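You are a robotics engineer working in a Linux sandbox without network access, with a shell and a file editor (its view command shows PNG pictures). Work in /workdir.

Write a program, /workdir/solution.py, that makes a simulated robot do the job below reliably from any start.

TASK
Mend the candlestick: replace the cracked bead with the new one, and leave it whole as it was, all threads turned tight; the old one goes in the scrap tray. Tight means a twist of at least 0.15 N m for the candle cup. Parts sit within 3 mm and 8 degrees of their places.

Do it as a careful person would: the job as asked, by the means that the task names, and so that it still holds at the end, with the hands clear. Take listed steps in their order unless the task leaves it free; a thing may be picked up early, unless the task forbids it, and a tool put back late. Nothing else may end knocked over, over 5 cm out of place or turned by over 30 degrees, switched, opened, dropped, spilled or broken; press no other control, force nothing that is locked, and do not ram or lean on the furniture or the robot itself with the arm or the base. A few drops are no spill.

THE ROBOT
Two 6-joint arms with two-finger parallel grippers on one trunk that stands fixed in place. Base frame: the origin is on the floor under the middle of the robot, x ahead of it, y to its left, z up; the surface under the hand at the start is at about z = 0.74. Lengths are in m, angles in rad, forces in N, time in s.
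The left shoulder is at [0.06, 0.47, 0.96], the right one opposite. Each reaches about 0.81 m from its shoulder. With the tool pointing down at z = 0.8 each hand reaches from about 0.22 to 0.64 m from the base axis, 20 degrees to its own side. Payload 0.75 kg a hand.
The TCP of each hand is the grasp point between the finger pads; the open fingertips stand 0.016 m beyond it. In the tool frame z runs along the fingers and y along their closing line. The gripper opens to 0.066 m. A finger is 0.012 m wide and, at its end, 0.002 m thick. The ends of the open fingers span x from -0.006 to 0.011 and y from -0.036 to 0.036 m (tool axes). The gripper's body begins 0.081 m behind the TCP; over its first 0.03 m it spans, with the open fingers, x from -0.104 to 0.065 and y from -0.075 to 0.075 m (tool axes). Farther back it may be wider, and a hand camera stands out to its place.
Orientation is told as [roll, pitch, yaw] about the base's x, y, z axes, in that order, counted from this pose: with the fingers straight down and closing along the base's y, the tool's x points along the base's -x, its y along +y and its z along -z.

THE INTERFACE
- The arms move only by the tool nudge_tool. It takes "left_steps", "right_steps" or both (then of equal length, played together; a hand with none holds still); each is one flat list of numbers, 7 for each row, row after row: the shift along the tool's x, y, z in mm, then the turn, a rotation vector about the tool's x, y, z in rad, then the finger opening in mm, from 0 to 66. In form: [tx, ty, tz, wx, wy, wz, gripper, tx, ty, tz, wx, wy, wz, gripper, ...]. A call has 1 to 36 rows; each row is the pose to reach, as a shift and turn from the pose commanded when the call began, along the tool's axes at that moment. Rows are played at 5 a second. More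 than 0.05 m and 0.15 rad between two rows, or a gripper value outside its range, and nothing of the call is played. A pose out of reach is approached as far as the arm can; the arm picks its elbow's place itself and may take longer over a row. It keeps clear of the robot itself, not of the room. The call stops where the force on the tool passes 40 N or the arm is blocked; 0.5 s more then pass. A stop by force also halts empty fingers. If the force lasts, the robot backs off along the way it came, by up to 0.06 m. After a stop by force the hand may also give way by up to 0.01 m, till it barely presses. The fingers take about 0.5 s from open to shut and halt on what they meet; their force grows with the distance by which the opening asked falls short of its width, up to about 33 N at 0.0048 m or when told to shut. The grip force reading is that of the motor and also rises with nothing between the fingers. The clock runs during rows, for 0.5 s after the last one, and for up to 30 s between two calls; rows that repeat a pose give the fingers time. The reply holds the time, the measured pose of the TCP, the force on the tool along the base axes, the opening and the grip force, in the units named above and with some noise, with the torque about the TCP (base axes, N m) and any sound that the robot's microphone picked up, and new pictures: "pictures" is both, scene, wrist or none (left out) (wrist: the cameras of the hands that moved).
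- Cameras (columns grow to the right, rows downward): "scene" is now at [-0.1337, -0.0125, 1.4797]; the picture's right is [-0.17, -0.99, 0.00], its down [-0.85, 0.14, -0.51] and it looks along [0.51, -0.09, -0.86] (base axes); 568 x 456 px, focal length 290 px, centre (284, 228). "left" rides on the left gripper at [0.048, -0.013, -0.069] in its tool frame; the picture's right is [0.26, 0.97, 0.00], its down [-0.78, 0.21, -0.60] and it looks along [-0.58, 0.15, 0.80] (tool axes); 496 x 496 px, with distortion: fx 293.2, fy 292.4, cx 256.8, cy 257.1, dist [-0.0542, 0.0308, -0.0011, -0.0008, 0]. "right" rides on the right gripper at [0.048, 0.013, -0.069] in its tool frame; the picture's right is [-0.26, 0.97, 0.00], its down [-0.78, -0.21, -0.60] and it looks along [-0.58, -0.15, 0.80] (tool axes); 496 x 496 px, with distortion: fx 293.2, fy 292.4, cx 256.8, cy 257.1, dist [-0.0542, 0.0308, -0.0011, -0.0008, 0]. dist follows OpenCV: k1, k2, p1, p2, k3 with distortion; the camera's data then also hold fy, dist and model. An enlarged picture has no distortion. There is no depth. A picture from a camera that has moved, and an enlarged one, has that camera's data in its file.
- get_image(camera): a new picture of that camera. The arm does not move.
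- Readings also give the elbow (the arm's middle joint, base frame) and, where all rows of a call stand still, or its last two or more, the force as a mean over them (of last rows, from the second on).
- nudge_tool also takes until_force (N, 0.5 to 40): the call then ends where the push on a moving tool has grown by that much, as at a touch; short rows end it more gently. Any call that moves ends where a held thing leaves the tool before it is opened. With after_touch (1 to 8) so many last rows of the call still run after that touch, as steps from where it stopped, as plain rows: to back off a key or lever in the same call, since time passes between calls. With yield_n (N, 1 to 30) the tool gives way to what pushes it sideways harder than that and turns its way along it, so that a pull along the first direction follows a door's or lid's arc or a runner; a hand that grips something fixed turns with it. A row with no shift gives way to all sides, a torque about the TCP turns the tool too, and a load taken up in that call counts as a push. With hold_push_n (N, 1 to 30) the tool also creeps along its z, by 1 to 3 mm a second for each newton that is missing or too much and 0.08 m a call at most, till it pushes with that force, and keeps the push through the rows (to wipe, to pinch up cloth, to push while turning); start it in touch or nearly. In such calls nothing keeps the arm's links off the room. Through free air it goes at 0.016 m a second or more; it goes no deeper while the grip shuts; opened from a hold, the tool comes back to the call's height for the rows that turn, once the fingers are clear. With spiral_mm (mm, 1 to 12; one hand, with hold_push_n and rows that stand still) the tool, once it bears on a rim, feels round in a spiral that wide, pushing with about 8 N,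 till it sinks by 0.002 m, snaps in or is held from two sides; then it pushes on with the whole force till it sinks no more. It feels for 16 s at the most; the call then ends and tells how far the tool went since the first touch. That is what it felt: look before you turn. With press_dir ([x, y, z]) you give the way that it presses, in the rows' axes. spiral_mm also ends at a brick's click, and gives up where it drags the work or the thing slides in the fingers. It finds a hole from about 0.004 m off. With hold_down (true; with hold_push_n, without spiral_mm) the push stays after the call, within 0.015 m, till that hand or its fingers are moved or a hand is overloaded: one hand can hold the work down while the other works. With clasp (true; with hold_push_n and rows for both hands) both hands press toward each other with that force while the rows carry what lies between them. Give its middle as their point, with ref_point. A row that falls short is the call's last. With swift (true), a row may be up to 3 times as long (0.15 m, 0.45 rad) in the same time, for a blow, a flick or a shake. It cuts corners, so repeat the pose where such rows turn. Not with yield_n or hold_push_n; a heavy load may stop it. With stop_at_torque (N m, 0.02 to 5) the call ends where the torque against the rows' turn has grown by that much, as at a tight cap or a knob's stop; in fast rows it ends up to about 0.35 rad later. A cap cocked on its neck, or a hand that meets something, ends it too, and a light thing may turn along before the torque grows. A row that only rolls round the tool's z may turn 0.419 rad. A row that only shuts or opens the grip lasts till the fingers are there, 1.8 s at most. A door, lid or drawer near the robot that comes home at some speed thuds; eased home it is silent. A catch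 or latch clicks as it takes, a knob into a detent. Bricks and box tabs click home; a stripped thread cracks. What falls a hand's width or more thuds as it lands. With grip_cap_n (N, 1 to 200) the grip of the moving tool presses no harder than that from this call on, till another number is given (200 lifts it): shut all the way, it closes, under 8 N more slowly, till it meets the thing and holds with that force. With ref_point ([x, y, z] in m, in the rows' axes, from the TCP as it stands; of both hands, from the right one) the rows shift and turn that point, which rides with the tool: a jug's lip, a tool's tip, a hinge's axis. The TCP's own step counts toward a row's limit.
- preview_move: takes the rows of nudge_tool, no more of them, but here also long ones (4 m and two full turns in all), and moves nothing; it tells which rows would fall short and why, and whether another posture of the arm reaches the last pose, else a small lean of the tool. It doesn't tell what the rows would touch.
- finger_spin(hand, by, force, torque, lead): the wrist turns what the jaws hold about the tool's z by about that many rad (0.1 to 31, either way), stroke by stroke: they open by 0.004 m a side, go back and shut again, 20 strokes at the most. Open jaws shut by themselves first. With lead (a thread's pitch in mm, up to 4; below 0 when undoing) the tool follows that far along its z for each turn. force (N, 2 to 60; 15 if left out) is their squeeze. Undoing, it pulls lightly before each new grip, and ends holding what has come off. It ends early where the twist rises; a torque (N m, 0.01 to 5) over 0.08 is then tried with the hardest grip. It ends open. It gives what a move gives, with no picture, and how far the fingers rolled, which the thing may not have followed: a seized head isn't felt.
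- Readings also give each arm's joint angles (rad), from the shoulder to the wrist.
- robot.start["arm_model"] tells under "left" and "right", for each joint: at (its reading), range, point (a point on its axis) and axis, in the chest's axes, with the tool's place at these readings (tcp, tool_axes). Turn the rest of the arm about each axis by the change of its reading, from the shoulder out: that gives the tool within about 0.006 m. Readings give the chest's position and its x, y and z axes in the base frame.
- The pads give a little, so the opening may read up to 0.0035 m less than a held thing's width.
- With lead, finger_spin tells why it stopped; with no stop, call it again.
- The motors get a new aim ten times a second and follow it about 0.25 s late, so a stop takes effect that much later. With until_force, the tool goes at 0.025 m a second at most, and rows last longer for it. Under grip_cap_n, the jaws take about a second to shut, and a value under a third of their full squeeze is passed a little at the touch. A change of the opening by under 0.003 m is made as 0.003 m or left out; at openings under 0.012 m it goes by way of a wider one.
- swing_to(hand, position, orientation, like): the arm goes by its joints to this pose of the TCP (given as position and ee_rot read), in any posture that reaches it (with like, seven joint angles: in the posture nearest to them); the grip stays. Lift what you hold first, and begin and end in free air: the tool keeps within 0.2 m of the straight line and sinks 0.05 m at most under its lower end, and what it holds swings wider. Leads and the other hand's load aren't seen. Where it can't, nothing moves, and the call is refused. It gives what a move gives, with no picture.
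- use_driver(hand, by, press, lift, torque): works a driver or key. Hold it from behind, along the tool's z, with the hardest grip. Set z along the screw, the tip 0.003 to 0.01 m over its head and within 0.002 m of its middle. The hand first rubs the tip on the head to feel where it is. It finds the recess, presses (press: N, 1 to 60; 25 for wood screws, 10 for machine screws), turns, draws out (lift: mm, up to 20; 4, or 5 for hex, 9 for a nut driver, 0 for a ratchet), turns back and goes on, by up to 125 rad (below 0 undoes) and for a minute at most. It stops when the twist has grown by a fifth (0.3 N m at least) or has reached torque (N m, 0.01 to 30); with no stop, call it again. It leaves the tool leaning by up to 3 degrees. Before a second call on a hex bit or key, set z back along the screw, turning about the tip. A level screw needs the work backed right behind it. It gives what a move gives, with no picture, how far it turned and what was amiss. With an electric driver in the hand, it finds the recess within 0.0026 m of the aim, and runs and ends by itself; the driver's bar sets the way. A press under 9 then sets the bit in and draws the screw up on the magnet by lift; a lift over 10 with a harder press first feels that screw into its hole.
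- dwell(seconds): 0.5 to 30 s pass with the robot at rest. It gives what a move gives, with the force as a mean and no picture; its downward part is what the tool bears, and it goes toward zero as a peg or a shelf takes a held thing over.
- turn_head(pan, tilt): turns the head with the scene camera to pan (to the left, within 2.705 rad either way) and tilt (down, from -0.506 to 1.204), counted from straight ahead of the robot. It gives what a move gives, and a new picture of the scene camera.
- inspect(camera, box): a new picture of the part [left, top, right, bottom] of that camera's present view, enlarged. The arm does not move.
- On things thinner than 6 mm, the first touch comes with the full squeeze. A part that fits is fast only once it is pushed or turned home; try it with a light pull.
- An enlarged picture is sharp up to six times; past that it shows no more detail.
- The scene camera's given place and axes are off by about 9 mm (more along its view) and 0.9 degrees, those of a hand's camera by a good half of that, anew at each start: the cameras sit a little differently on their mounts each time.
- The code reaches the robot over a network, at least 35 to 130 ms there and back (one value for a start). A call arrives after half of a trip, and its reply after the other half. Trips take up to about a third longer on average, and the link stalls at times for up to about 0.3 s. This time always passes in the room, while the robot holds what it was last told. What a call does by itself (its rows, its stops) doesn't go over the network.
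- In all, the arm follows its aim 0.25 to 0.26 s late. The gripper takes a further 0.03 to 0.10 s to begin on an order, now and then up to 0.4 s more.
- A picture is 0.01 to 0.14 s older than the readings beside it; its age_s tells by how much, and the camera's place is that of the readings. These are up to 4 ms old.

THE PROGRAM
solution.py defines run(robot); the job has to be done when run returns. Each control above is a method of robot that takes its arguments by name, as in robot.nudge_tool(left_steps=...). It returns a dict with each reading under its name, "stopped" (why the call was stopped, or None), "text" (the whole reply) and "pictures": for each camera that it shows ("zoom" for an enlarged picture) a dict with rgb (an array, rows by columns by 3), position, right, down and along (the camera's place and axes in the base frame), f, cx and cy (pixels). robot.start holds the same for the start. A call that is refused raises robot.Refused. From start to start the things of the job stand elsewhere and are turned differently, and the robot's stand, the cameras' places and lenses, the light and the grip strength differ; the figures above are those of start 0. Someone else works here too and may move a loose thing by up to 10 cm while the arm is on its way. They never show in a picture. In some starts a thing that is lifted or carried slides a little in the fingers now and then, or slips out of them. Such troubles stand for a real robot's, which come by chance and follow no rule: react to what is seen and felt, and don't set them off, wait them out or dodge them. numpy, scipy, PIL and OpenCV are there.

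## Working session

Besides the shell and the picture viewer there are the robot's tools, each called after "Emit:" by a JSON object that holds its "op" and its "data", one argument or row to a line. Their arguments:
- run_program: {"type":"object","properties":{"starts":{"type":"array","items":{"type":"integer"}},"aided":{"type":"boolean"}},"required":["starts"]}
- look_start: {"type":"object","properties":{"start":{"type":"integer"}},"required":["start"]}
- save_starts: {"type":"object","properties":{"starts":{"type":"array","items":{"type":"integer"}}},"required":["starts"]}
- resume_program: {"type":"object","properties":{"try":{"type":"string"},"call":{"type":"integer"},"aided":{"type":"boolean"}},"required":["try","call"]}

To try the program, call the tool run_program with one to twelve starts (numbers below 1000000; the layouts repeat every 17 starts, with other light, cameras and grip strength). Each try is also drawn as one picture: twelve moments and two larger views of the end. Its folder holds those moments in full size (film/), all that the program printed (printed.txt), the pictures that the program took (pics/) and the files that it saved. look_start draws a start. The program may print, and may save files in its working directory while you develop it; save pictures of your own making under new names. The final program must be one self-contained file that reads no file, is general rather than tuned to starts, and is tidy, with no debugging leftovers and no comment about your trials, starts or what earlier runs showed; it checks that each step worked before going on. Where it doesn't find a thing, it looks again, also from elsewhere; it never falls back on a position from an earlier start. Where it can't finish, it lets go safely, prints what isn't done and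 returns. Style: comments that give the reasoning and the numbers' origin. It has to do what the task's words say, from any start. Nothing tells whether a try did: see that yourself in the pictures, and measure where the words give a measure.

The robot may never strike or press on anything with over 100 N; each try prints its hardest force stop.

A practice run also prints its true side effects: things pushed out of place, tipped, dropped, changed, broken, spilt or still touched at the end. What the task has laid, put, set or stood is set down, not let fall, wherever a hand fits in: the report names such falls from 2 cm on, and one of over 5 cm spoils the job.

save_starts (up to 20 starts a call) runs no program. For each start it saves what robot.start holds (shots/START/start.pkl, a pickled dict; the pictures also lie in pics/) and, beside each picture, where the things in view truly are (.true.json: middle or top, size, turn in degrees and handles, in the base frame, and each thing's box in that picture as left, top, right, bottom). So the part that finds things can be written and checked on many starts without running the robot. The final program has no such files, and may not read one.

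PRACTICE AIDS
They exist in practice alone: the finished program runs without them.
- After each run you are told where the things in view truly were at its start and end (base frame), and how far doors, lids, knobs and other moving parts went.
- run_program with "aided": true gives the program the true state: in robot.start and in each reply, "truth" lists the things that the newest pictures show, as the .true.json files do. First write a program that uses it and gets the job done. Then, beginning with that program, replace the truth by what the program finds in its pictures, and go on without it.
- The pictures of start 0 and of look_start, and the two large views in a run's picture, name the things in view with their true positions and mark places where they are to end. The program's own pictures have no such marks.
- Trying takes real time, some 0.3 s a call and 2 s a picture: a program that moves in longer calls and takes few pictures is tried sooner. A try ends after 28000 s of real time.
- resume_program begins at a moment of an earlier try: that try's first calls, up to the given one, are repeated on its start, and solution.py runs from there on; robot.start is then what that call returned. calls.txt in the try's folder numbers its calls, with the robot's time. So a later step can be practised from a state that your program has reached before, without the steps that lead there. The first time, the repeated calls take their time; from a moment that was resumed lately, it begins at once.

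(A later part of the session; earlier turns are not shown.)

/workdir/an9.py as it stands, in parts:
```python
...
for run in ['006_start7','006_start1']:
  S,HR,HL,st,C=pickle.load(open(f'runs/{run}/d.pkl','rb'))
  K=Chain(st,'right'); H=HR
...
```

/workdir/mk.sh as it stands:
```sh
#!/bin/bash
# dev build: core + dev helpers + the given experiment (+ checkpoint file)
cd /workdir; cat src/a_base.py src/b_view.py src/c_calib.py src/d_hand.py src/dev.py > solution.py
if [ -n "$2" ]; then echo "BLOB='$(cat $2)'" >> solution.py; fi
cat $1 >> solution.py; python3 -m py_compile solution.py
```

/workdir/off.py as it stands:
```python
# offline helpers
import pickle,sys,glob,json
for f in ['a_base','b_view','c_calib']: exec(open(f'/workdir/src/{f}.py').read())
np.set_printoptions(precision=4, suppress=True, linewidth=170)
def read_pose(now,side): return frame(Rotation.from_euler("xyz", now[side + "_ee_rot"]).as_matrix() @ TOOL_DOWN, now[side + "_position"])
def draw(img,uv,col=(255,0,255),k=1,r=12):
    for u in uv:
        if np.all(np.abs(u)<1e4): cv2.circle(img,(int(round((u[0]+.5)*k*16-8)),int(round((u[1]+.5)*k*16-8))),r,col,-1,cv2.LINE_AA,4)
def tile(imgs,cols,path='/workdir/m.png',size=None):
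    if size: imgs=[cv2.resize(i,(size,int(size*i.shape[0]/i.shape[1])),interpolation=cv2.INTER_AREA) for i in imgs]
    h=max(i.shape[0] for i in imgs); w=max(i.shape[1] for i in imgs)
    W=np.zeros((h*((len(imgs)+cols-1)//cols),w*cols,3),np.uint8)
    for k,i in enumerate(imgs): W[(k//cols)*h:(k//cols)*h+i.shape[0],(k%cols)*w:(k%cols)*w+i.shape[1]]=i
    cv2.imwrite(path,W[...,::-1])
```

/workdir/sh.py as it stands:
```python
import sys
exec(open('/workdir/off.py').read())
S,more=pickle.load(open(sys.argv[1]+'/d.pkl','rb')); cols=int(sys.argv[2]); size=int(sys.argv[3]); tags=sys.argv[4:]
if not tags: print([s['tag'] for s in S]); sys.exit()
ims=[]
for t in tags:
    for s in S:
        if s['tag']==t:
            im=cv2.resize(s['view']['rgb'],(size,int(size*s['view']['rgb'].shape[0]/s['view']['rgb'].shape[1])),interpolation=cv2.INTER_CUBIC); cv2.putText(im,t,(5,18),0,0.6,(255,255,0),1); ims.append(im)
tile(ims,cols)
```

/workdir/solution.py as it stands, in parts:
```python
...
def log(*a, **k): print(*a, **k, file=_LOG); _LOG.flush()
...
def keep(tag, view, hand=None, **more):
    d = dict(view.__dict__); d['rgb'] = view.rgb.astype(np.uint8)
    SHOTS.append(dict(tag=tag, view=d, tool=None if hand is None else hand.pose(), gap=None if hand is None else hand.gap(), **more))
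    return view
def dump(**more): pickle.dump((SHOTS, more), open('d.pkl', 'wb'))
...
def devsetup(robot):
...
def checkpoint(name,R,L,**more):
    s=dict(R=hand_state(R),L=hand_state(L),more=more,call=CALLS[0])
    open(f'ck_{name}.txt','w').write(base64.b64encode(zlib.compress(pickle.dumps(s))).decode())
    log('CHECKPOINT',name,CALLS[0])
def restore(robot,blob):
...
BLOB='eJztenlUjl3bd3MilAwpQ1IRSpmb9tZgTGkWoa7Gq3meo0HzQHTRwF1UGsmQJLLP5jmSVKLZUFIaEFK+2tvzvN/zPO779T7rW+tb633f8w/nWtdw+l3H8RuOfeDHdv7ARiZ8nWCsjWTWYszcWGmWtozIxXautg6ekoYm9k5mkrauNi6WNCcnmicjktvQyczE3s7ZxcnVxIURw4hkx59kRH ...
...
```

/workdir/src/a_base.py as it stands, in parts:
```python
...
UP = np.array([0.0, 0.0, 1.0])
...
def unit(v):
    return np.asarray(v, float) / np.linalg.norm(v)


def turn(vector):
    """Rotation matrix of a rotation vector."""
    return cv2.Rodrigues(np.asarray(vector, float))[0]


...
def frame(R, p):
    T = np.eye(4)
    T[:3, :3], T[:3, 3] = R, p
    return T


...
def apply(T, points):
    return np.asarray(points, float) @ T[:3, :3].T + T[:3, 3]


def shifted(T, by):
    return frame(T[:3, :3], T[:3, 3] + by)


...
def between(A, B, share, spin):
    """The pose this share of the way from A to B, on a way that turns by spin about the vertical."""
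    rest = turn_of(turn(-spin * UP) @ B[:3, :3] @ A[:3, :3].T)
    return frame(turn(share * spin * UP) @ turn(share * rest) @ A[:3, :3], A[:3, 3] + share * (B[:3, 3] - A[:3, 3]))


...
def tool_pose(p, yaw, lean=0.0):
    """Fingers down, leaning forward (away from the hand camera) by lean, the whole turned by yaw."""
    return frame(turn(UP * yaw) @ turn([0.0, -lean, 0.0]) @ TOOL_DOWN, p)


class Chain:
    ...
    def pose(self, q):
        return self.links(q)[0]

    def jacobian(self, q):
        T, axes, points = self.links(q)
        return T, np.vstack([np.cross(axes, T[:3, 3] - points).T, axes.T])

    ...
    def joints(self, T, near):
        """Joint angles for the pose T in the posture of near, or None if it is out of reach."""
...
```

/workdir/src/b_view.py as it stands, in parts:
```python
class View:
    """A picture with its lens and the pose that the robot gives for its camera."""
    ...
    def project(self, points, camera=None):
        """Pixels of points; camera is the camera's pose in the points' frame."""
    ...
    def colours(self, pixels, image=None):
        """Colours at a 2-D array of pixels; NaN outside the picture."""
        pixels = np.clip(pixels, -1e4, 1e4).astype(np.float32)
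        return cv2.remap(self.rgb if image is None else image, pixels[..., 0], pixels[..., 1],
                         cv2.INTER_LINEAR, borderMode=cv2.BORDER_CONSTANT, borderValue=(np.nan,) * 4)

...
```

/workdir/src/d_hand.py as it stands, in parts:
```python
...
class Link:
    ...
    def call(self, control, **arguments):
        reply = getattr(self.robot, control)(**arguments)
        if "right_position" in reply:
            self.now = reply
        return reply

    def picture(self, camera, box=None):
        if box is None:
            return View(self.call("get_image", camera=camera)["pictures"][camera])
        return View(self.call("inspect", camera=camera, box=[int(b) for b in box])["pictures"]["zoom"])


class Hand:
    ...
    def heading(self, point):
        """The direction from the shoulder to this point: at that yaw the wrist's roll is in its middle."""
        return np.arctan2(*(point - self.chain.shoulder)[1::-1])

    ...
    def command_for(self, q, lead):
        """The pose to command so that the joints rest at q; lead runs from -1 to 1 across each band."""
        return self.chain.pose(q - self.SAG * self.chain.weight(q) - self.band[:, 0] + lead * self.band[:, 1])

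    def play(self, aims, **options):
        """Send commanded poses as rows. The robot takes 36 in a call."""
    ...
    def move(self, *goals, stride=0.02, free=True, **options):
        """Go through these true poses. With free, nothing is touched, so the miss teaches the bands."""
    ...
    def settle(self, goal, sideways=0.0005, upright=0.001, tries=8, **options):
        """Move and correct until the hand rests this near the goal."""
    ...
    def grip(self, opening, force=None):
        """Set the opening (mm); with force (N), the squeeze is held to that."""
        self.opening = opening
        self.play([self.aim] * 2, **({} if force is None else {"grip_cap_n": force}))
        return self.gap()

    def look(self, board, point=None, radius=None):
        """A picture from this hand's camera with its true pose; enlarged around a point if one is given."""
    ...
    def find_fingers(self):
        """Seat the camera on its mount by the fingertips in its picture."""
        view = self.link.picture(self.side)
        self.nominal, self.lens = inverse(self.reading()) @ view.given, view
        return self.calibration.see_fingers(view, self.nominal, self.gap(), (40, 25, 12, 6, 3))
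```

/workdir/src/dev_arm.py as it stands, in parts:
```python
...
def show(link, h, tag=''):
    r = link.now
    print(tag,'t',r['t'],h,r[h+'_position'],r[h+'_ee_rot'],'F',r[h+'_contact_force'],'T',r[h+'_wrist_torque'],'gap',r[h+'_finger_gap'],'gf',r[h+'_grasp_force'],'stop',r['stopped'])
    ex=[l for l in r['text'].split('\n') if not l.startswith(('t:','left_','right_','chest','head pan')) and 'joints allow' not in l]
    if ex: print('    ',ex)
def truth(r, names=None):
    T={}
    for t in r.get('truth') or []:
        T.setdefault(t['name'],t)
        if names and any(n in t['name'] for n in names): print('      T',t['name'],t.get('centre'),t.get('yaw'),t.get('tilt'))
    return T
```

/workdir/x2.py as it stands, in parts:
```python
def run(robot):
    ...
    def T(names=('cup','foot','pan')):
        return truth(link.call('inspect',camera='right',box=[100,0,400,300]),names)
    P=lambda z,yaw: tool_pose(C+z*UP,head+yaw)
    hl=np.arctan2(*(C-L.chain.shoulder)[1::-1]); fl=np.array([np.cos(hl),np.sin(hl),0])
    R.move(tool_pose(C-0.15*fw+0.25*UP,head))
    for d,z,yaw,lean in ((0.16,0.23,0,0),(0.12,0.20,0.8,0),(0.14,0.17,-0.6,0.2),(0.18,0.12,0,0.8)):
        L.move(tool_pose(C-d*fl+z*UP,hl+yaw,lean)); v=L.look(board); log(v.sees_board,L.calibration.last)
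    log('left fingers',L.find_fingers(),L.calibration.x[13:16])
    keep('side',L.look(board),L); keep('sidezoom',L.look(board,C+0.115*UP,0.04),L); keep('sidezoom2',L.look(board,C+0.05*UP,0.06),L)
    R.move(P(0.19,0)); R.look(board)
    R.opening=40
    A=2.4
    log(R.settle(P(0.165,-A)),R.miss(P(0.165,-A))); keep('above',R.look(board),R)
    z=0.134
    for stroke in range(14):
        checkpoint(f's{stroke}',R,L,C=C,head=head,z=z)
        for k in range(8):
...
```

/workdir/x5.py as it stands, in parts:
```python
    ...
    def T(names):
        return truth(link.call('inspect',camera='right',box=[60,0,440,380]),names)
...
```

```bash
cd /workdir && cat $(ls -d runs/* | tail -1)/log.txt | cut -c1-200 | sed 's/np.float64//g'
```

```text
cup gripped t 763.2 true [ 339.3 -123.7  783.5] F [0.5, 0.5, -0.9] T [0.06, -0.04, -0.01] gap 0.0269 gf 14.7 stop None
      T  | cup [0.338, -0.126, 0.771] y154.0 t0
over rod t 780.6 true [380.8 -45.9 899.8] F [-2.0, -3.8, -2.3] T [0.13, -0.14, -0.01] gap 0.0269 gf 14.9 stop None
      T  | cup [0.38, -0.048, 0.887] y156.0 t0 | foot [0.381, -0.048, 0.808] y-75.0 t0
on rod t 783.4 true [381.9 -45.9 890.1] F [-0.6, -1.0, -2.5] T [0.06, -0.02, -0.01] gap 0.0269 gf 14.5 stop None
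      T  | cup [0.381, -0.048, 0.877] y156.0 t0 | foot [0.381, -0.048, 0.808] y-75.0 t0
down t 784.9 true [382.  -45.8 890. ] F [-2.7, -3.5, -3.3] T [0.18, -0.13, -0.01] gap 0.0269 gf 14.4 stop None
      T  | cup [0.381, -0.048, 0.877] y156.0 t0 | foot [0.381, -0.048, 0.808] y-75.0 t0
      T  | cup [0.381, -0.048, 0.877] y156.0 t0
CHECKPOINT cup 525
gripped t 803.7 true [377.1 -48.7 889.3] F [2.8, 3.0, -0.4] T [-0.09, 0.07, -0.03] gap 0.0269 gf 22.9 stop None
turned t 814.4 true [380.2 -51.5 888.1] F [0.9, 1.4, 2.9] T [0.11, -0.05, 0.0] gap 0.0269 gf 22.8 stop None
      T  | cup [0.381, -0.048, 0.876] y-118.0 t0 | foot [0.381, -0.048, 0.808] y-75.0 t0
gripped t 827.7 true [377.8 -48.6 887.8] F [0.2, -0.6, -0.3] T [0.13, -0.03, -0.03] gap 0.0265 gf 22.4 stop None
turned t 838.3 true [379.6 -50.5 887. ] F [1.0, 2.0, -0.3] T [0.1, 0.05, 0.01] gap 0.0265 gf 22.5 stop None
      T  | cup [0.38, -0.049, 0.875] y-33.0 t0 | foot [0.38, -0.049, 0.808] y-75.0 t0
gripped t 851.7 true [376.2 -49.  887.9] F [3.5, 4.4, 0.3] T [-0.14, 0.09, 0.05] gap 0.0269 gf 24.6 stop None
turned t 862.4 true [379.6 -51.4 886.8] F [0.5, 0.6, 6.9] T [-0.16, 0.01, 0.02] gap 0.0269 gf 24.6 stop None
      T  | cup [0.38, -0.048, 0.875] y52.0 t0 | foot [0.38, -0.048, 0.808] y-74.0 t0
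gripped t 877.3 true [377.4 -48.4 887.2] F [0.6, -0.5, 1.3] T [-0.01, 0.07, -0.03] gap 0.0269 gf 24.7 stop None
turned t 888.0 true [378.9 -50.1 886. ] F [-0.2, 0.9, 0.9] T [0.09, -0.09, 0.03] gap 0.0269 gf 24.8 stop None
      T  | cup [0.38, -0.049, 0.874] y139.0 t0 | foot [0.38, -0.049, 0.808] y-75.0 t0
CHECKPOINT nearly 559
gripped t 906.9 true [377.3 -48.8 885.4] F [1.7, 1.3, 0.0] T [0.17, 0.04, 0.03] gap 0.0265 gf 31.4 stop None
a 2.2 Tz [0.15, -0.2, 0.06] F [-3.4, -4.2, -0.4] lag 6.5 cup 128.0 0.874 foot -75.0 [0.38, -0.049, 0.808] []
a 2.0 Tz [-0.07, 0.07, 0.01] F [0.4, 0.1, 2.3] lag 2.5 cup 116.0 0.874 foot -75.0 [0.38, -0.049, 0.808] []
a 1.8 Tz [-0.31, 0.22, 0.02] F [3.9, 4.2, 6.4] lag 4.2 cup 104.0 0.874 foot -75.0 [0.38, -0.048, 0.808] []
a 1.6 Tz [-0.05, 0.06, -0.01] F [-1.4, -0.6, 1.3] lag 2.8 cup 93.0 0.874 foot -75.0 [0.38, -0.048, 0.808] []
a 1.4 Tz [-0.01, 0.01, 0.02] F [-0.1, 0.7, 1.0] lag 4.7 cup 82.0 0.874 foot -75.0 [0.38, -0.048, 0.808] []
a 1.2 Tz [-0.13, 0.08, -0.01] F [-1.6, -0.6, 2.1] lag 4.8 cup 70.0 0.874 foot -75.0 [0.38, -0.048, 0.808] []
a 1.0 Tz [-0.02, 0.01, 0.01] F [-1.6, -0.2, 1.1] lag 4.4 cup 59.0 0.874 foot -76.0 [0.38, -0.047, 0.808] []
a 0.8 Tz [0.05, 0.06, 0.01] F [-0.9, -2.0, 1.6] lag 3.8 cup 47.0 0.874 foot -76.0 [0.38, -0.047, 0.808] []
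a 0.6 Tz [-0.04, -0.03, 0.03] F [0.9, -1.3, 0.2] lag 3.8 cup 36.0 0.874 foot -76.0 [0.38, -0.047, 0.808] []
a 0.4 Tz [-0.07, 0.0, 0.05] F [-1.4, -1.5, 0.2] lag 6.6 cup 24.0 0.873 foot -76.0 [0.38, -0.047, 0.808] []
a 0.2 Tz [-0.08, 0.03, 0.01] F [0.9, 2.4, 1.9] lag 5.3 cup 13.0 0.873 foot -76.0 [0.38, -0.047, 0.808] []
a 0.0 Tz [-0.01, -0.04, 0.0] F [-1.8, -1.9, 1.0] lag 5.9 cup 2.0 0.874 foot -76.0 [0.38, -0.047, 0.808] []
a -0.2 Tz [-0.13, 0.08, 0.03] F [2.3, 3.0, 1.4] lag 3.9 cup -10.0 0.873 foot -76.0 [0.38, -0.047, 0.808] []
a -0.4 Tz [-0.02, 0.01, 0.02] F [-2.7, -3.0, -0.2] lag 1.2 cup -21.0 0.873 foot -76.0 [0.38, -0.047, 0.808] []
a -0.6 Tz [-0.35, 0.08, 0.03] F [4.5, 5.7, 0.9] lag 3.6 cup -33.0 0.873 foot -76.0 [0.38, -0.047, 0.808] []
a -0.8 Tz [-0.02, 0.03, 0.03] F [-3.0, -2.5, 0.4] lag 1.9 cup -44.0 0.873 foot -76.0 [0.38, -0.047, 0.808] []
a -1.0 Tz [-0.22, 0.04, 0.06] F [3.1, 3.5, -2.0] lag 8.3 cup -55.0 0.873 foot -76.0 [0.38, -0.047, 0.808] []
a -1.2 Tz [-0.1, 0.04, 0.02] F [1.7, 3.2, -0.7] lag 2.0 cup -67.0 0.873 foot -76.0 [0.38, -0.047, 0.808] []
a -1.4 Tz [0.13, -0.09, -0.01] F [-1.1, -1.8, 0.3] lag 5.1 cup -78.0 0.873 foot -76.0 [0.38, -0.047, 0.808] []
a -1.6 Tz [0.07, 0.0, 0.04] F [2.9, 3.2, 2.4] lag 2.8 cup -90.0 0.873 foot -76.0 [0.381, -0.047, 0.808] []
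a -1.8 Tz [0.13, -0.05, 0.01] F [3.1, 2.4, 0.4] lag 6.4 cup -101.0 0.873 foot -76.0 [0.381, -0.047, 0.808] []
a -2.0 Tz [-0.08, 0.02, 0.05] F [4.8, 7.5, 0.1] lag 6.7 cup -113.0 0.873 foot -76.0 [0.38, -0.047, 0.808] []
a -2.2 Tz [0.21, -0.1, 0.02] F [-3.2, -3.5, 0.7] lag 2.4 cup -125.0 0.873 foot -78.0 [0.381, -0.048, 0.808] []
a -2.4 Tz [-0.23, 0.29, 0.06] F [5.0, 6.3, 0.5] lag 5.0 cup -136.0 0.873 foot -78.0 [0.381, -0.048, 0.808] []
      T  | cup [0.381, -0.048, 0.873] y-136.0 t0 | foot [0.381, -0.048, 0.808] y-78.0 t0
gripped t 1001.0 true [377.3 -48.7 886.4] F [-1.5, -2.0, 0.1] T [0.23, -0.11, -0.01] gap 0.0265 gf 31.0 stop None
a 2.2 Tz [-0.05, 0.11, 0.04] F [0.4, 1.1, 3.3] lag 5.3 cup -147.0 0.873 foot -78.0 [0.381, -0.048, 0.808] []
a 2.0 Tz [-0.3, 0.23, 0.02] F [3.3, 3.5, 5.9] lag 5.6 cup -158.0 0.873 foot -78.0 [0.381, -0.048, 0.808] []
a 1.8 Tz [0.28, -0.08, 0.01] F [-4.7, -5.7, 0.1] lag 3.5 cup -170.0 0.873 foot -78.0 [0.381, -0.048, 0.808] []
a 1.6 Tz [-0.15, 0.14, 0.01] F [-0.3, 0.6, 4.5] lag -0.2 cup 178.0 0.873 foot -79.0 [0.381, -0.048, 0.808] []
a 1.4 Tz [0.08, 0.09, 0.0] F [-1.9, -2.0, 1.0] lag 7.5 cup 168.0 0.873 foot -79.0 [0.381, -0.048, 0.808] []
a 1.2 Tz [0.0, 0.17, 0.04] F [-0.1, -2.1, 0.8] lag 5.8 cup 156.0 0.873 foot -79.0 [0.381, -0.048, 0.808] []
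a 1.0 Tz [0.05, -0.2, 0.1] F [-4.5, -3.9, 0.7] lag 11.8 cup 145.0 0.873 foot -79.0 [0.381, -0.048, 0.808] []
a 0.8 Tz [0.12, 0.09, 0.06] F [-3.1, -5.1, 0.1] lag 11.0 cup 134.0 0.873 foot -80.0 [0.381, -0.047, 0.808] []
a 0.6 Tz [-0.17, 0.24, 0.09] F [2.5, 3.2, 5.9] lag 14.8 cup 129.0 0.873 foot -82.0 [0.381, -0.047, 0.808] []
a 0.4 Tz [-0.24, 0.19, 0.09] F [2.9, 1.9, 4.0] lag 17.5 cup 123.0 0.873 foot -86.0 [0.381, -0.047, 0.808] []
a 0.2 Tz [-0.11, -0.01, 0.19] F [2.1, 2.4, 0.6] lag 25.6 cup 116.0 0.873 foot -88.0 [0.381, -0.047, 0.808] []
a 0.0 Tz [-0.12, -0.09, 0.16] F [-0.6, 0.1, 1.8] lag 23.9 cup 111.0 0.873 foot -92.0 [0.381, -0.047, 0.808] []
a -0.2 Tz [0.29, -0.09, 0.11] F [-1.5, -2.7, -0.1] lag 11.4 cup 102.0 0.873 foot -101.0 [0.381, -0.048, 0.808] []
a -0.4 Tz [0.28, -0.04, 0.17] F [-2.5, -2.2, 0.1] lag 16.0 cup 93.0 0.873 foot -109.0 [0.381, -0.048, 0.808] []
a -0.6 Tz [0.08, -0.04, 0.16] F [1.5, 1.9, -0.4] lag 15.9 cup 83.0 0.873 foot -119.0 [0.38, -0.048, 0.808] []
a -0.8 Tz [-0.27, 0.19, 0.12] F [1.4, 1.5, 2.0] lag 10.6 cup 72.0 0.873 foot -130.0 [0.38, -0.047, 0.808] []
a -1.0 Tz [0.18, -0.1, 0.12] F [1.1, 0.8, 0.5] lag 11.1 cup 61.0 0.873 foot -141.0 [0.381, -0.047, 0.808] []
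      T  | cup [0.381, -0.047, 0.873] y61.0 t0 | foot [0.381, -0.047, 0.808] y-141.0 t0
CHECKPOINT tight 698
```

```bash
cd /workdir && cat > x6.py <<'EOF'
def run(robot):
    link,R,L,m=restore(robot,BLOB); C=m['C']; head=m['head']; board=frame(np.eye(3),C)
    def P(p,z,yaw=0):
        p=np.array([p[0],p[1],0.752+z]); G=tool_pose(p,R.heading(p)+yaw)
        return shifted(G,-0.003*G[:3,0])
    rec=[]
    def read(tag):
        r=link.call('dwell',seconds=1.5); q=R.joints()
        lag=(R.chain.joints(R.aim,q)-q)
        w=np.r_[r['right_contact_force'],r['right_wrist_torque']]; tau=R.chain.jacobian(q)[1].T@w
        rec.append((q,lag,w,tau))
        t=truth(link.call('inspect',camera='right',box=[60,0,440,380]))
        log(tag,'F',w[:3],'Tz',w[5],'lag',np.round(lag*1000,1),'p',np.round(R.pose()[:3,3]*1000,1),'cup',t['candle cup']['yaw'],'foot',t['candlestick foot']['yaw'],'rel',(t['candle cup']['yaw']-t['candlestick foot']['yaw'])%360,t['candlestick foot']['tilt'],[l for l in r['text'].split(chr(10)) if 'sound' in l or 'hear' in l])
    z=0.134
    R.settle(P(C,z,1.0),stride=0.01); R.grip(0,200); show(R,'gripped'); read('start')
    K=np.array([40,150,150,10,30,7.])
    def press(yaw,F):
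        q=R.calibration.joints(P(C,z,yaw),R.joints())
        dq=R.chain.jacobian(q)[1].T@np.array([0,0,-F,0,0,0])/K
        r=R.play([R.command_for(q+dq,np.sign(dq)*[0,1,1,0,0,0])]*2)
        if 'crack' in link.now['text']: log('CRACK',link.now['text'][-300:])
    for F in (2,4,6,8,10,12): press(1.0,F); read(f'F{F}')
    for a in np.arange(0.95,-0.6,-0.07): press(a,12); read(f'a{a:.2f}')
    press(a,0); read('unpressed')
    R.grip(40)
    checkpoint('tight2',R,L,C=C,head=head)
    dump(rec=rec)
EOF
./mk.sh x6.py runs/015_start1/ck_tight.txt
```

```text
(no output)
```

Emit:
{"op": "resume_program", "data": {
  "try": "runs/015_start1",
  "call": 698,
  "aided": true
}}

```text
start 1: the program ran to its end; ended at 1173 s after 102 calls; force stops 0; side effects: none; picture: runs/016_start1/film.png
truly, at the start (base frame, m): silver stem middle [0.38, -0.048, 0.791], turned -90.0 degrees; gilt collar middle [0.38, -0.048, 0.81], turned -90.0 degrees; new bead middle [0.388, 0.09, 0.765], turned 30.0 degrees; drip pan middle [0.38, -0.048, 0.855], turned -90.0 degrees; candle cup middle [0.38, -0.048, 0.873], turned -90.0 degrees; cracked bead middle [0.38, -0.048, 0.828], turned -90.0 degrees; candle scrap top [0.44, -0.228, 0.756], turned -90.0 degrees; candlestick foot middle [0.38, -0.048, 0.808], turned -90.0 degrees; repair board middle [0.38, -0.048, 0.75], turned -90.0 degrees; scrap tray middle [0.44, -0.228, 0.766], turned -90.0 degrees
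truly, at the end (base frame, m): silver stem middle [0.38, -0.049, 0.791], turned -146.0 degrees; gilt collar middle [0.38, -0.049, 0.81], turned -147.0 degrees; new bead middle [0.38, -0.049, 0.828], turned -52.0 degrees; gilt collar middle [0.38, -0.049, 0.845], turned -149.0 degrees; drip pan middle [0.38, -0.049, 0.855], turned -151.0 degrees; candle cup middle [0.38, -0.049, 0.873], turned -10.0 degrees; cracked bead middle [0.44, -0.229, 0.769], turned -95.0 degrees; candle scrap top [0.44, -0.228, 0.756], turned -90.0 degrees; candlestick foot middle [0.38, -0.049, 0.808], turned -145.0 degrees; repair board middle [0.38, -0.048, 0.75], turned -90.0 degrees; scrap tray middle [0.44, -0.228, 0.766], turned -90.0 degrees; candlestick leaflet middle [0.734, -0.16, 0.873], turned -105.0 degrees
```

```bash
cd /workdir && cat $(ls -d runs/* | tail -1)/log.txt | cut -c1-220 | sed 's/np.float64//g'
```

```text
gripped t 1074.6 true [379.  -45.2 884.3] F [3.6, 5.7, 3.1] T [-0.27, 0.25, 0.02] gap 0.0265 gf 31.0 stop None
start F [3.5 4.  3.3] Tz 0.03 lag [  1.6 -13.5 -20.1   1.7  12.2  -1.7] p [379.  -45.3 884.3] cup 61.0 foot -141.0 rel 202.0 0 []
F2 F [3.2 3.3 9.4] Tz 0.02 lag [  1.6   3.8 -11.9  -0.4  13.3  -1.5] p [379.  -45.3 884.3] cup 61.0 foot -141.0 rel 202.0 0 []
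F4 F [-2.8 -2.8 10. ] Tz 0.0 lag [ 0.6 10.3 -7.1  0.6 11.9 -3.3] p [379.  -45.4 884.3] cup 61.0 foot -141.0 rel 202.0 0 []
F6 F [-2.5 -2.  13.4] Tz 0.02 lag [ 0.5 14.9  0.8 -1.2  7.4 -3.7] p [379.  -45.4 884.2] cup 61.0 foot -141.0 rel 202.0 0 []
F8 F [-0.9 -0.5 17.1] Tz -0.01 lag [ 0.3 20.1  8.1 -2.3  3.7 -4.2] p [379.1 -45.4 884.2] cup 61.0 foot -141.0 rel 202.0 0 []
F10 F [ 0.9  3.7 20.2] Tz 0.03 lag [-0.4 28.4  8.7 -2.3  6.4 -3.3] p [379.1 -45.6 883.9] cup 61.0 foot -141.0 rel 202.0 0 []
F12 F [-0.2 -0.9 19.6] Tz -0.02 lag [ 0.5 27.7 13.  -3.8  8.1 -4.3] p [379.5 -46.1 879.9] cup 61.0 foot -141.0 rel 202.0 0 []
a0.95 F [-0.1  0.5 22.4] Tz 0.18 lag [-1.4 28.1 11.5  1.1  8.9 18.5] p [379.4 -46.1 879.7] cup 61.0 foot -141.0 rel 202.0 0 []
a0.88 F [-0.2 -0.1 20.2] Tz 0.2 lag [-1.6 26.8 10.4  1.   7.6 26.3] p [379.1 -46.6 878.6] cup 60.0 foot -141.0 rel 201.0 0 []
a0.81 F [-1.  -0.1 20.7] Tz 0.22 lag [-2.5 25.8  9.5  3.   8.8 25.9] p [379.2 -46.5 877.9] cup 59.0 foot -141.0 rel 200.0 0 []
a0.74 F [ 3.3  3.1 18.7] Tz 0.1 lag [-0.3 19.8 11.4 -0.5  7.1 14.8] p [379.6 -47.  875.2] cup 59.0 foot -141.0 rel 200.0 0 []
a0.67 F [ 2.3  2.3 18. ] Tz 0.18 lag [-1.  20.   9.3  1.6  8.  25.5] p [379.6 -47.3 874.7] cup 58.0 foot -141.0 rel 199.0 0 []
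a0.60 F [ 2.6  3.1 18.3] Tz 0.22 lag [-1.6 19.4  8.3  1.9  6.9 24.7] p [379.3 -47.6 874.1] cup 57.0 foot -142.0 rel 199.0 0 []
a0.53 F [ 1.8  3.9 15.7] Tz 0.09 lag [-0.8 17.1  2.2  1.8 11.5  4.5] p [379.3 -48.6 871.1] cup 54.0 foot -142.0 rel 196.0 0 []
a0.46 F [ 3.4  4.5 14.8] Tz 0.07 lag [-1.2 18.1  0.1  1.8 12.8 14.1] p [379.2 -48.7 871. ] cup 50.0 foot -142.0 rel 192.0 0 []
a0.39 F [ 1.5  3.4 14.7] Tz 0.07 lag [-1.7 18.6 -0.9  2.5 13.  11.3] p [379.2 -48.8 871. ] cup 46.0 foot -142.0 rel 188.0 0 []
a0.32 F [-0.3  0.7 14.3] Tz 0.08 lag [-2.4 17.6  0.7  3.4 11.  12.3] p [379.2 -48.8 870.9] cup 42.0 foot -142.0 rel 184.0 0 []
a0.25 F [ 3.3  4.6 15.2] Tz 0.08 lag [-2.1 16.9  1.8  1.6  9.4 12.8] p [379.2 -48.8 870.9] cup 38.0 foot -142.0 rel 180.0 0 []
a0.18 F [ 3.2  4.8 16.8] Tz 0.12 lag [-2.7 17.7  0.5  2.3 10.3 12.1] p [379.2 -48.9 870.9] cup 34.0 foot -142.0 rel 176.0 0 []
a0.11 F [-0.8 -0.4 13.4] Tz 0.07 lag [-2.9 16.1  2.9  1.9  7.4  9.8] p [379.2 -48.9 870.8] cup 30.0 foot -142.0 rel 172.0 0 []
a0.04 F [ 1.8  3.6 15.1] Tz 0.09 lag [-3.1 16.7  1.8  1.3  8.7 13.8] p [379.2 -48.9 870.8] cup 26.0 foot -142.0 rel 168.0 0 []
a-0.03 F [ 0.   0.3 15.1] Tz 0.11 lag [-3.4 13.1  8.4  0.9  1.5 10.3] p [379.2 -48.8 870.8] cup 22.0 foot -143.0 rel 165.0 0 []
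a-0.10 F [ 2.8  5.1 16.7] Tz 0.11 lag [-3.2 12.1 10.  -0.5 -0.6 14.8] p [379.2 -49.  870.8] cup 18.0 foot -143.0 rel 161.0 0 []
a-0.17 F [ 3.2  3.5 15.7] Tz 0.06 lag [-4.2 12.7  7.3 -0.4  3.2  4. ] p [379.  -48.8 870.3] cup 15.0 foot -143.0 rel 158.0 0 []
a-0.24 F [ 1.1  1.6 14. ] Tz 0.12 lag [-3.7 13.   6.7 -2.7  4.  12. ] p [379.  -48.8 870.3] cup 11.0 foot -143.0 rel 154.0 0 []
a-0.31 F [ 1.7  4.1 15. ] Tz 0.11 lag [-4.7 12.4  7.5 -0.8  3.2  7.7] p [379.  -48.9 870.2] cup 7.0 foot -143.0 rel 150.0 0 []
a-0.38 F [ 2.7  2.9 14.9] Tz 0.1 lag [-4.7 11.8  8.2 -1.7  2.9 12.9] p [379.  -48.9 870.1] cup 3.0 foot -143.0 rel 146.0 0 []
a-0.45 F [ 1.   3.1 15.5] Tz 0.13 lag [-5.  12.2  7.4 -2.3  3.8 17.9] p [378.9 -48.9 870.1] cup 0.0 foot -143.0 rel 143.0 0 []
a-0.52 F [ 1.4  2.2 15.3] Tz 0.14 lag [-6.2 11.7  8.4 -0.   3.2 18.3] p [378.9 -48.9 870.1] cup -4.0 foot -143.0 rel 139.0 0 []
a-0.59 F [ 3.9  5.6 14.2] Tz 0.17 lag [-5.8 13.2  5.  -1.3  7.  19.2] p [378.9 -49.1 869.9] cup -8.0 foot -143.0 rel 135.0 0 []
unpressed F [ 2.1  3.5 -9.3] Tz 0.01 lag [ -4.2 -43.7 -19.4   4.5   1.2   0.1] p [378.3 -49.1 870.8] cup -9.0 foot -145.0 rel 136.0 0 []
CHECKPOINT tight2 800
```

```bash
cd /workdir && python3 - <<'EOF'
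exec(open('/workdir/off.py').read())
S,m=pickle.load(open('runs/016_start1/d.pkl','rb')); rec=m['rec']
lag=np.array([r[1] for r in rec]); tau=np.array([r[3] for r in rec])
for j in range(6):
    A=np.c_[lag[:,j],np.ones(len(lag))]; k=np.linalg.lstsq(A,tau[:,j],rcond=None)[0]; print(j,k,np.std(A@k-tau[:,j]),np.std(tau[:,j]),np.corrcoef(lag[:,j],tau[:,j])[0,1])
print(rec[0][0])
EOF
ls -la --time-style=full-iso runs/007_start*/calls.txt runs/006*/calls.txt runs/01*/calls.txt runs/01*/solution.py | cut -c30-; tail -qn1 runs/007*/calls.txt
```

```text
0 [-43.5116   0.1619] 0.28322600522157837 0.29733011523474934 -0.30433790605864136
1 [-217.774    -4.9709] 0.7566141502646025 2.9624858128367757 -0.9668358986534497
2 [-160.7758   -4.3865] 0.9584951610377399 1.6277657656926618 -0.808248922221593
3 [-25.7939   0.1513] 0.14008130157652693 0.14886148227109172 -0.33835711562653903
4 [ 0.1852 -0.4601] 0.44350255157098045 0.44350309499653084 0.0015654404960431093
5 [-6.4886 -0.0265] 0.022581523315506474 0.06518637327800011 -0.9380814455709732
[ 0.9033  0.6969  1.1057  0.0541  1.3459 -0.9133]
7 1970-01-01 00:00:00.000000000 +0000 runs/006_start1/calls.txt
2 1970-01-01 00:00:00.000000000 +0000 runs/006_start7/calls.txt
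7 1970-01-01 00:00:00.000000000 +0000 runs/007_start1/calls.txt
7 1970-01-01 00:00:00.000000000 +0000 runs/007_start7/calls.txt
6 1970-01-01 00:00:00.000000000 +0000 runs/010_start1/calls.txt
4 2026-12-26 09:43:48.545720345 +0000 runs/010_start1/solution.py
4 1970-01-01 00:00:00.000000000 +0000 runs/011_start1/calls.txt
1 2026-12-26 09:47:06.626624048 +0000 runs/011_start1/solution.py
7 1970-01-01 00:00:00.000000000 +0000 runs/012_start1/calls.txt
9 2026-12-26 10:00:24.186812003 +0000 runs/012_start1/solution.py
3 1970-01-01 00:00:00.000000000 +0000 runs/013_start1/calls.txt
8 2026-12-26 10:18:42.976873285 +0000 runs/013_start1/solution.py
2 1970-01-01 00:00:00.000000000 +0000 runs/014_start1/calls.txt
4 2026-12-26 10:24:02.524004497 +0000 runs/014_start1/solution.py
2 1970-01-01 00:00:00.000000000 +0000 runs/015_start1/calls.txt
8 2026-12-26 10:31:43.454564446 +0000 runs/015_start1/solution.py
2 1970-01-01 00:00:00.000000000 +0000 runs/016_start1/calls.txt
9 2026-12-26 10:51:48.254088355 +0000 runs/016_start1/solution.py
61 88.4 s nudge_tool
61 88.1 s nudge_tool
```

View /workdir/runs/016_start1/film.png

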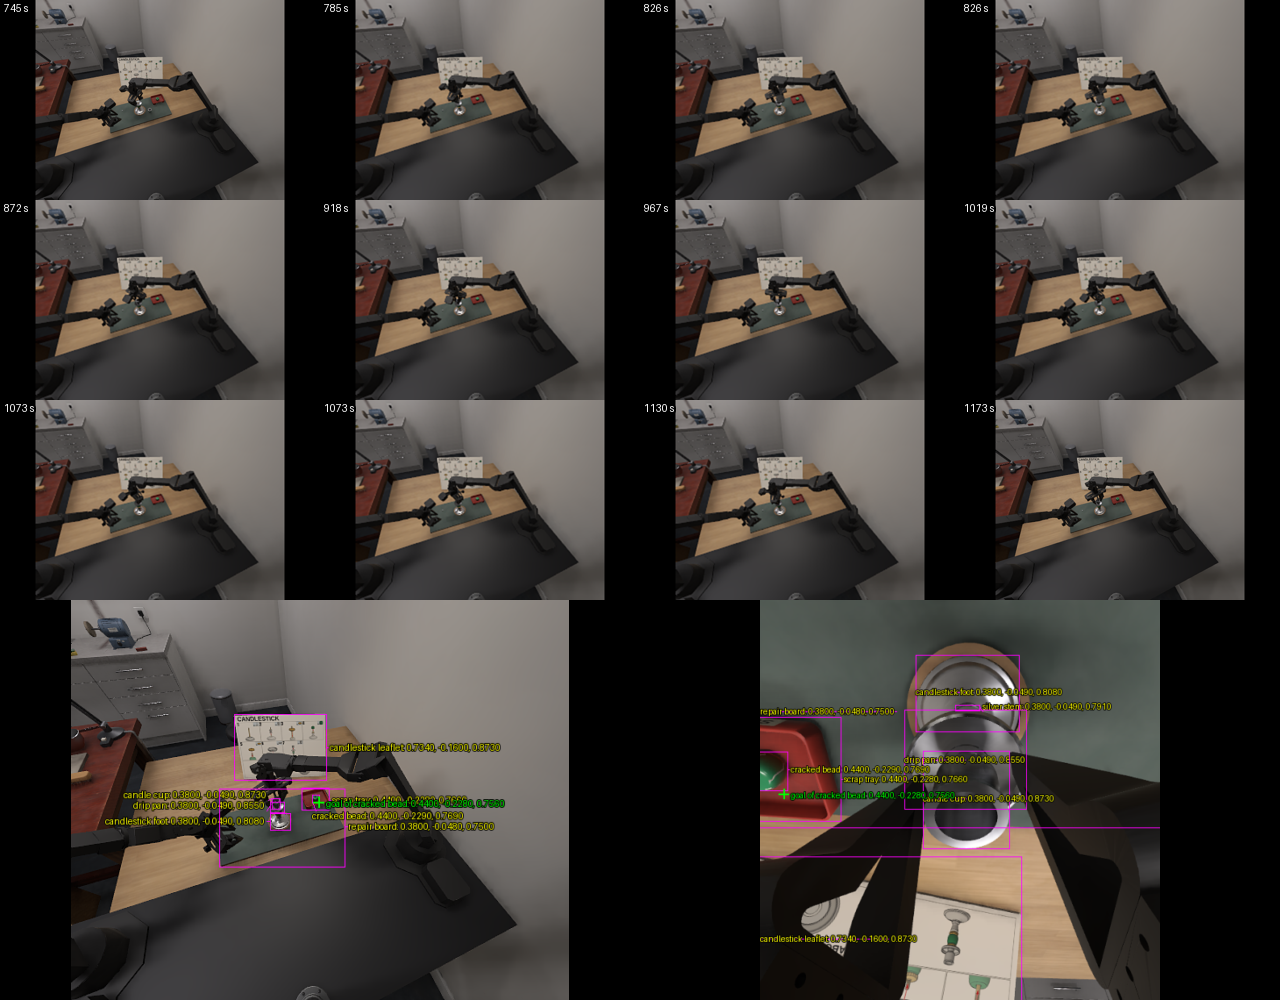

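```bash
cd /workdir && cat > an11.py <<'EOF'
exec(open('/workdir/off.py').read())
def load(run):
    S,m=pickle.load(open(f'runs/{run}/d.pkl','rb')); out={}
    for s in S:
        v=View.__new__(View); v.__dict__=dict(s['view']); v.rgb=v.rgb.astype(np.float32); v.tool=s['tool']; v.gap=s['gap']; out[s['tag']]=v
    return out
def plane(v,C,r0,z0,z1,k=16,grid=5):
    d=unit((v.pose[:3,3]-C)*[1,1,0]); side=np.cross(UP,d)
    rs=np.arange(-r0*k,r0*k)/k; zs=z1-np.arange((z1-z0)*k)/k
    P=C+rs[None,:,None]*side/1000+zs[:,None,None]*UP/1000
    im=np.nan_to_num(v.colours(v.project(P))); im=(255*(im/255)**0.7).astype(np.uint8).copy()
    for r in range(-r0,r0):
        if r%grid==0: x=int((r+r0)*k); im[::4,x]=(0,255,255) if r else (255,0,0); cv2.putText(im,str(r),(x+2,12),0,0.4,(255,255,0))
    for z in range(z0,z1):
        if z%grid==0 and z>z0: y=int((z1-z)*k); im[y,::4]=(0,255,255); cv2.putText(im,str(z),(2,y-2),0,0.4,(255,255,0))
    return im
if __name__=='__main__':
    A=load('011_start1'); C=np.array([0.38,-0.048,0.752])
    print(A['sidezoom'].pose)
    tile([plane(A['sidezoom'],C,35,80,145,k=14),plane(A['sidezoom2'],C,48,-5,100,k=10)],2)
EOF
python3 an11.py
```

```text
[[ 0.765   0.2666  0.5862  0.2393]
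 [ 0.62   -0.059  -0.7823  0.1639]
 [-0.174   0.962  -0.2105  0.901 ]
 [ 0.      0.      0.      1.    ]]
```

View /workdir/m.png

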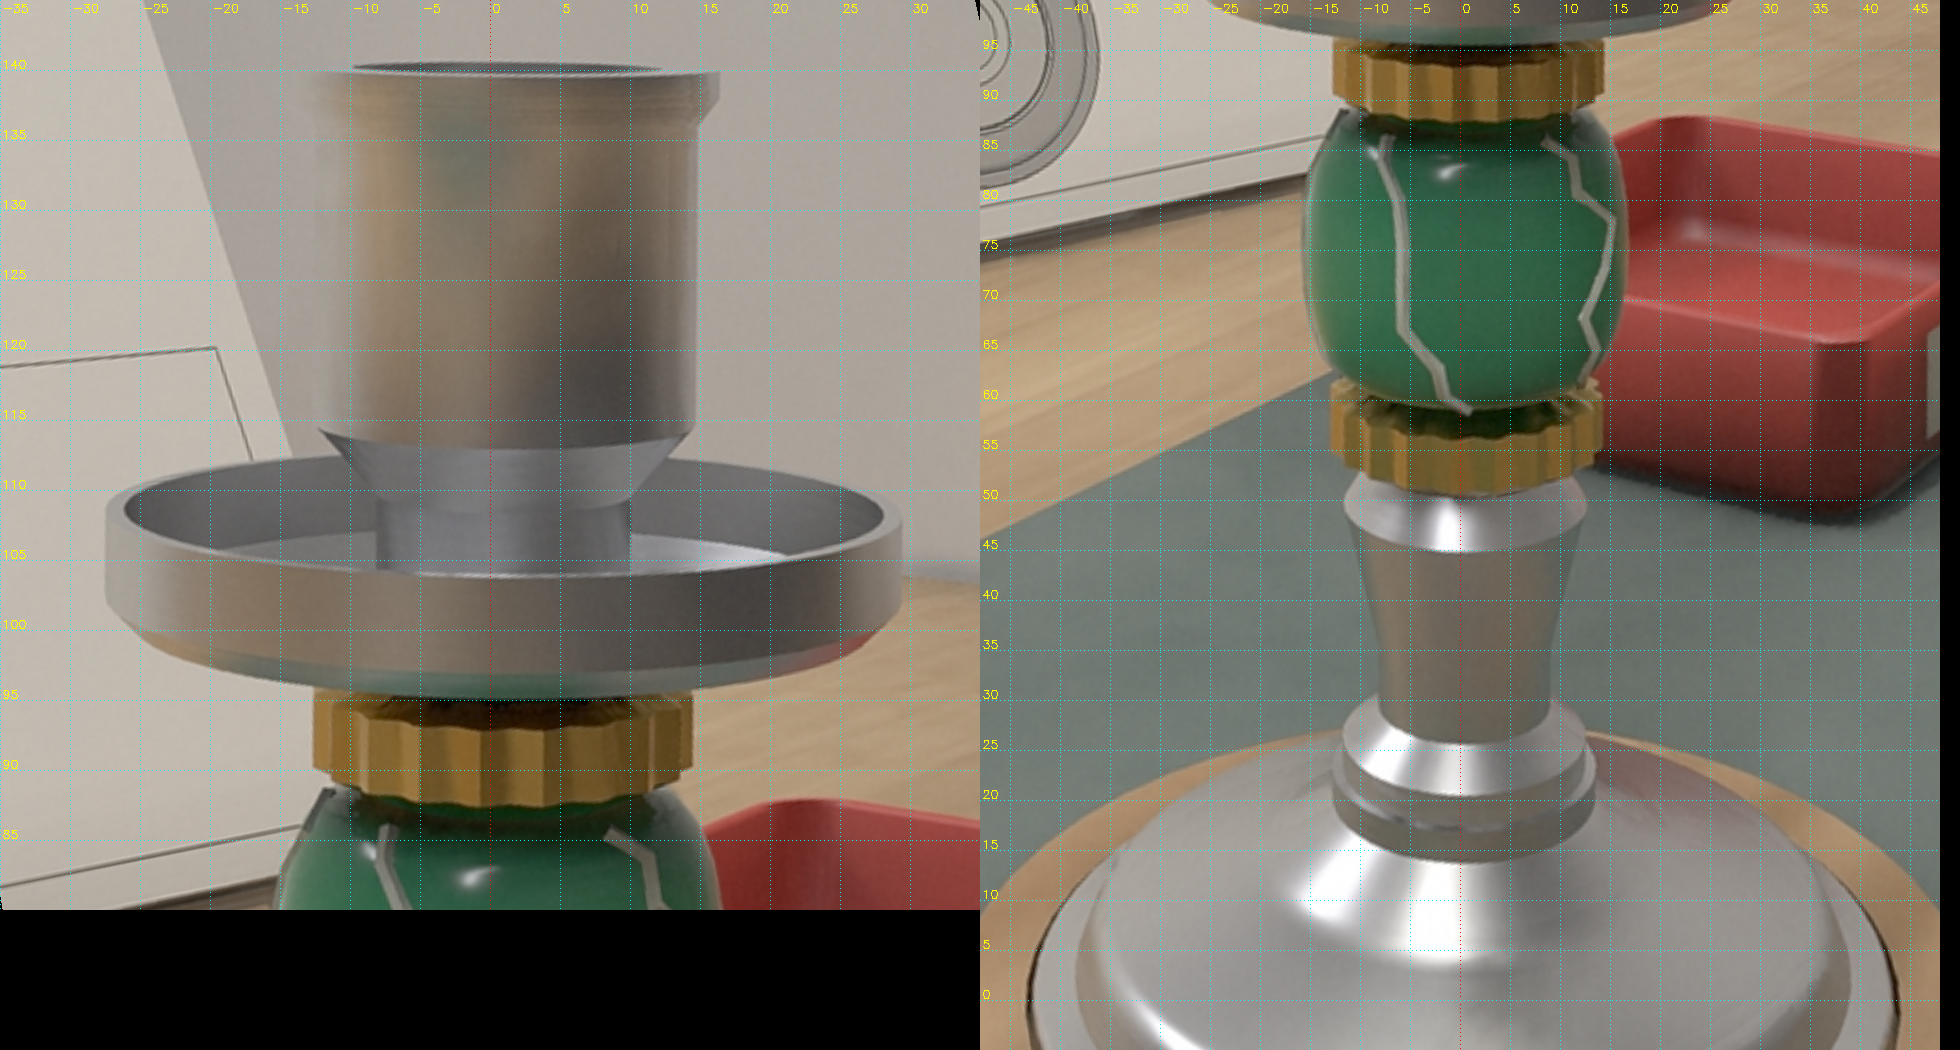

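```bash
cd /workdir && cat > x7.py <<'EOF'
K=np.array([43,265,227,10.4,37,8.])
def run(robot):
    link,R,L,C,board,head,fw=devsetup(robot)
    def P(p,z,yaw=0):
        p=np.array([p[0],p[1],0.752+z]); G=tool_pose(p,R.heading(p)+yaw)
        return shifted(G,-0.001*G[:3,0])
    hl=L.heading(C); fl=np.array([np.cos(hl),np.sin(hl),0])
    R.move(tool_pose(C-0.15*fw+0.25*UP,head))
    for d,z,yaw,lean in ((0.16,0.23,0,0),(0.12,0.20,0.8,0),(0.14,0.17,-0.6,0.2),(0.18,0.12,0,0.8)):
        L.move(tool_pose(C-d*fl+z*UP,hl+yaw,lean)); v=L.look(board)
    log('left fingers',L.find_fingers())
    def tip(r,z):
        G=tool_pose(C-r*fl+z*UP,hl,0.85)@frame(turn(UP*-np.pi/2),np.zeros(3))
        return G@frame(np.eye(3),[-0.0037,0,-0.016])
    L.opening=0
    L.move(tip(0.07,0.06)); keep('l1',L.look(board),L); L.settle(tip(0.034,0.02),0.001,0.002); keep('l2',L.look(board),L)
    def press(H,G,F,**o):
        q=H.calibration.joints(G,H.joints())
        dq=H.chain.jacobian(q)[1].T@np.array([0,0,-F,0,0,0])/K
        a=H.command_for(q+dq,np.sign(dq)*[0,1,1,0,1,0])
        return H.play([between(H.aim,a,s,0) for s in (0.25,0.5,0.75,1,1)],**o)
    L.move(tip(0.034,0.008),stride=0.002,free=False); show(L,'touch'); log(apply(L.pose(),[0.0037,0,0.016])-C)
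    press(L,tip(0.034,0.008),10); show(L,'pressed'); log(apply(L.pose(),[0.0037,0,0.016])-C); keep('l3',L.look(board),L)
    def read(tag,pic=True):
        r=link.now; q=R.joints()
        lag=(R.chain.joints(R.aim,q)-q)
        s=''
        if pic:
            t=truth(link.call('inspect',camera='right',box=[60,0,440,380])); s=('cup',t['candle cup']['yaw'],'foot',t['candlestick foot']['yaw'],'rel',(t['candle cup']['yaw']-t['candlestick foot']['yaw']+180)%360-180)
        log(tag,'F',r['right_contact_force'],'Tz',r['right_wrist_torque'][2],f'lag {lag[5]*1000:.0f} z {R.pose()[2,3]*1000:.1f} yaw {np.degrees(R.yaw(R.pose())-head):.1f}',s,r['stopped'] or '',[l for l in r['text'].split(chr(10)) if 'sound' in l or 'hear' in l or 'crack' in l])
    z=0.134
    R.opening=40; R.move(P(C,0.19)); R.look(board); R.settle(P(C,0.16)); R.settle(P(C,z),stride=0.01); R.grip(0,200); read('gripped')
    keep('scene',link.picture('scene',[150,130,350,330]))
    checkpoint('held',R,L,C=C,head=head)
    def sweep(a0,a1,step):
        for a in np.arange(a0,a1,step)+step:
            R.move(P(C,z,a),free=False); read(f'a {np.degrees(a):.1f}')
        return a
    a=sweep(0,0.3,0.03); log('tighten'); a=sweep(a,-0.8,-0.05); log('loosen'); a=sweep(a,0.2,0.05)
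    show(L,'left')
    dump(C=C)
EOF
./mk.sh x7.py
```

```text
(no output)
```

Emit:
{"op": "run_program", "data": {
  "starts": [1],
  "aided": true
}}

```text
start 1: the program crashed; ended at 41 s after 27 calls; force stops 0; side effects: none; picture: runs/017_start1/film.png
truly, at the start (base frame, m): silver stem middle [0.38, -0.048, 0.791], turned -90.0 degrees; gilt collar middle [0.38, -0.048, 0.81], turned -90.0 degrees; new bead middle [0.388, 0.09, 0.765], turned 30.0 degrees; drip pan middle [0.38, -0.048, 0.855], turned -90.0 degrees; candle cup middle [0.38, -0.048, 0.873], turned -90.0 degrees; cracked bead middle [0.38, -0.048, 0.828], turned -90.0 degrees; candle scrap top [0.44, -0.228, 0.756], turned -90.0 degrees; candlestick foot middle [0.38, -0.048, 0.808], turned -90.0 degrees; repair board middle [0.38, -0.048, 0.75], turned -90.0 degrees; scrap tray middle [0.44, -0.228, 0.766], turned -90.0 degrees
truly, at the end (base frame, m): silver stem middle [0.38, -0.048, 0.791], turned -90.0 degrees; gilt collar middle [0.38, -0.048, 0.81], turned -90.0 degrees; new bead middle [0.388, 0.09, 0.765], turned 30.0 degrees; drip pan middle [0.38, -0.048, 0.855], turned -90.0 degrees; candle cup middle [0.38, -0.048, 0.873], turned -90.0 degrees; cracked bead middle [0.38, -0.048, 0.828], turned -90.0 degrees; candle scrap top [0.44, -0.228, 0.756], turned -90.0 degrees; candlestick foot middle [0.38, -0.048, 0.808], turned -90.0 degrees; repair board middle [0.38, -0.048, 0.75], turned -90.0 degrees; scrap tray middle [0.44, -0.228, 0.766], turned -90.0 degrees
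Traceback (most recent call last):
  File "solution.py", line 657, in run
    L.move(tip(0.07,0.06)); keep('l1',L.look(board),L); L.settle(tip(0.034,0.02),0.001,0.002); keep('l2',L.look(board),L)
                                                        ~~~~~~~~^^^^^^^^^^^^^^^^^^^^^^^^^^^^^
  File "solution.py", line 542, in settle
    self.move(goal, **options)
    ~~~~~~~~~^^^^^^^^^^^^^^^^^
  File "solution.py", line 518, in move
    done = self.play(aims, **options)
  File "solution.py", line 475, in play
    reply = self.link.call("nudge_tool", **{f"{self.side}_steps": [float(v) for v in rows]}, **options)
  File "solution.py", line 620, in _counted
    return _call(self, control, **a)
  File "solution.py", line 405, in call
    reply = getattr(self.robot, control)(**arguments)
Refused: row 1 steps farther than a row can; nothing moved
```

```bash
cd /workdir && cat $(ls -d runs/* | tail -1)/log.txt | cut -c1-220 | sed 's/np.float64//g' | tail -n +7; python3 sh.py $(ls -d runs/* | tail -1) 4 480 l1 l2 l3 scene
```

```text
left fingers False
Traceback (most recent call last):
  File "/workdir/sh.py", line 3, in <module>
    S,more=pickle.load(open(sys.argv[1]+'/d.pkl','rb')); cols=int(sys.argv[2]); size=int(sys.argv[3]); tags=sys.argv[4:]
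                       ~~~~^^^^^^^^^^^^^^^^^^^^^^^^^^^
FileNotFoundError: [Errno 2] No such file or directory: 'runs/017_start1/d.pkl'
```

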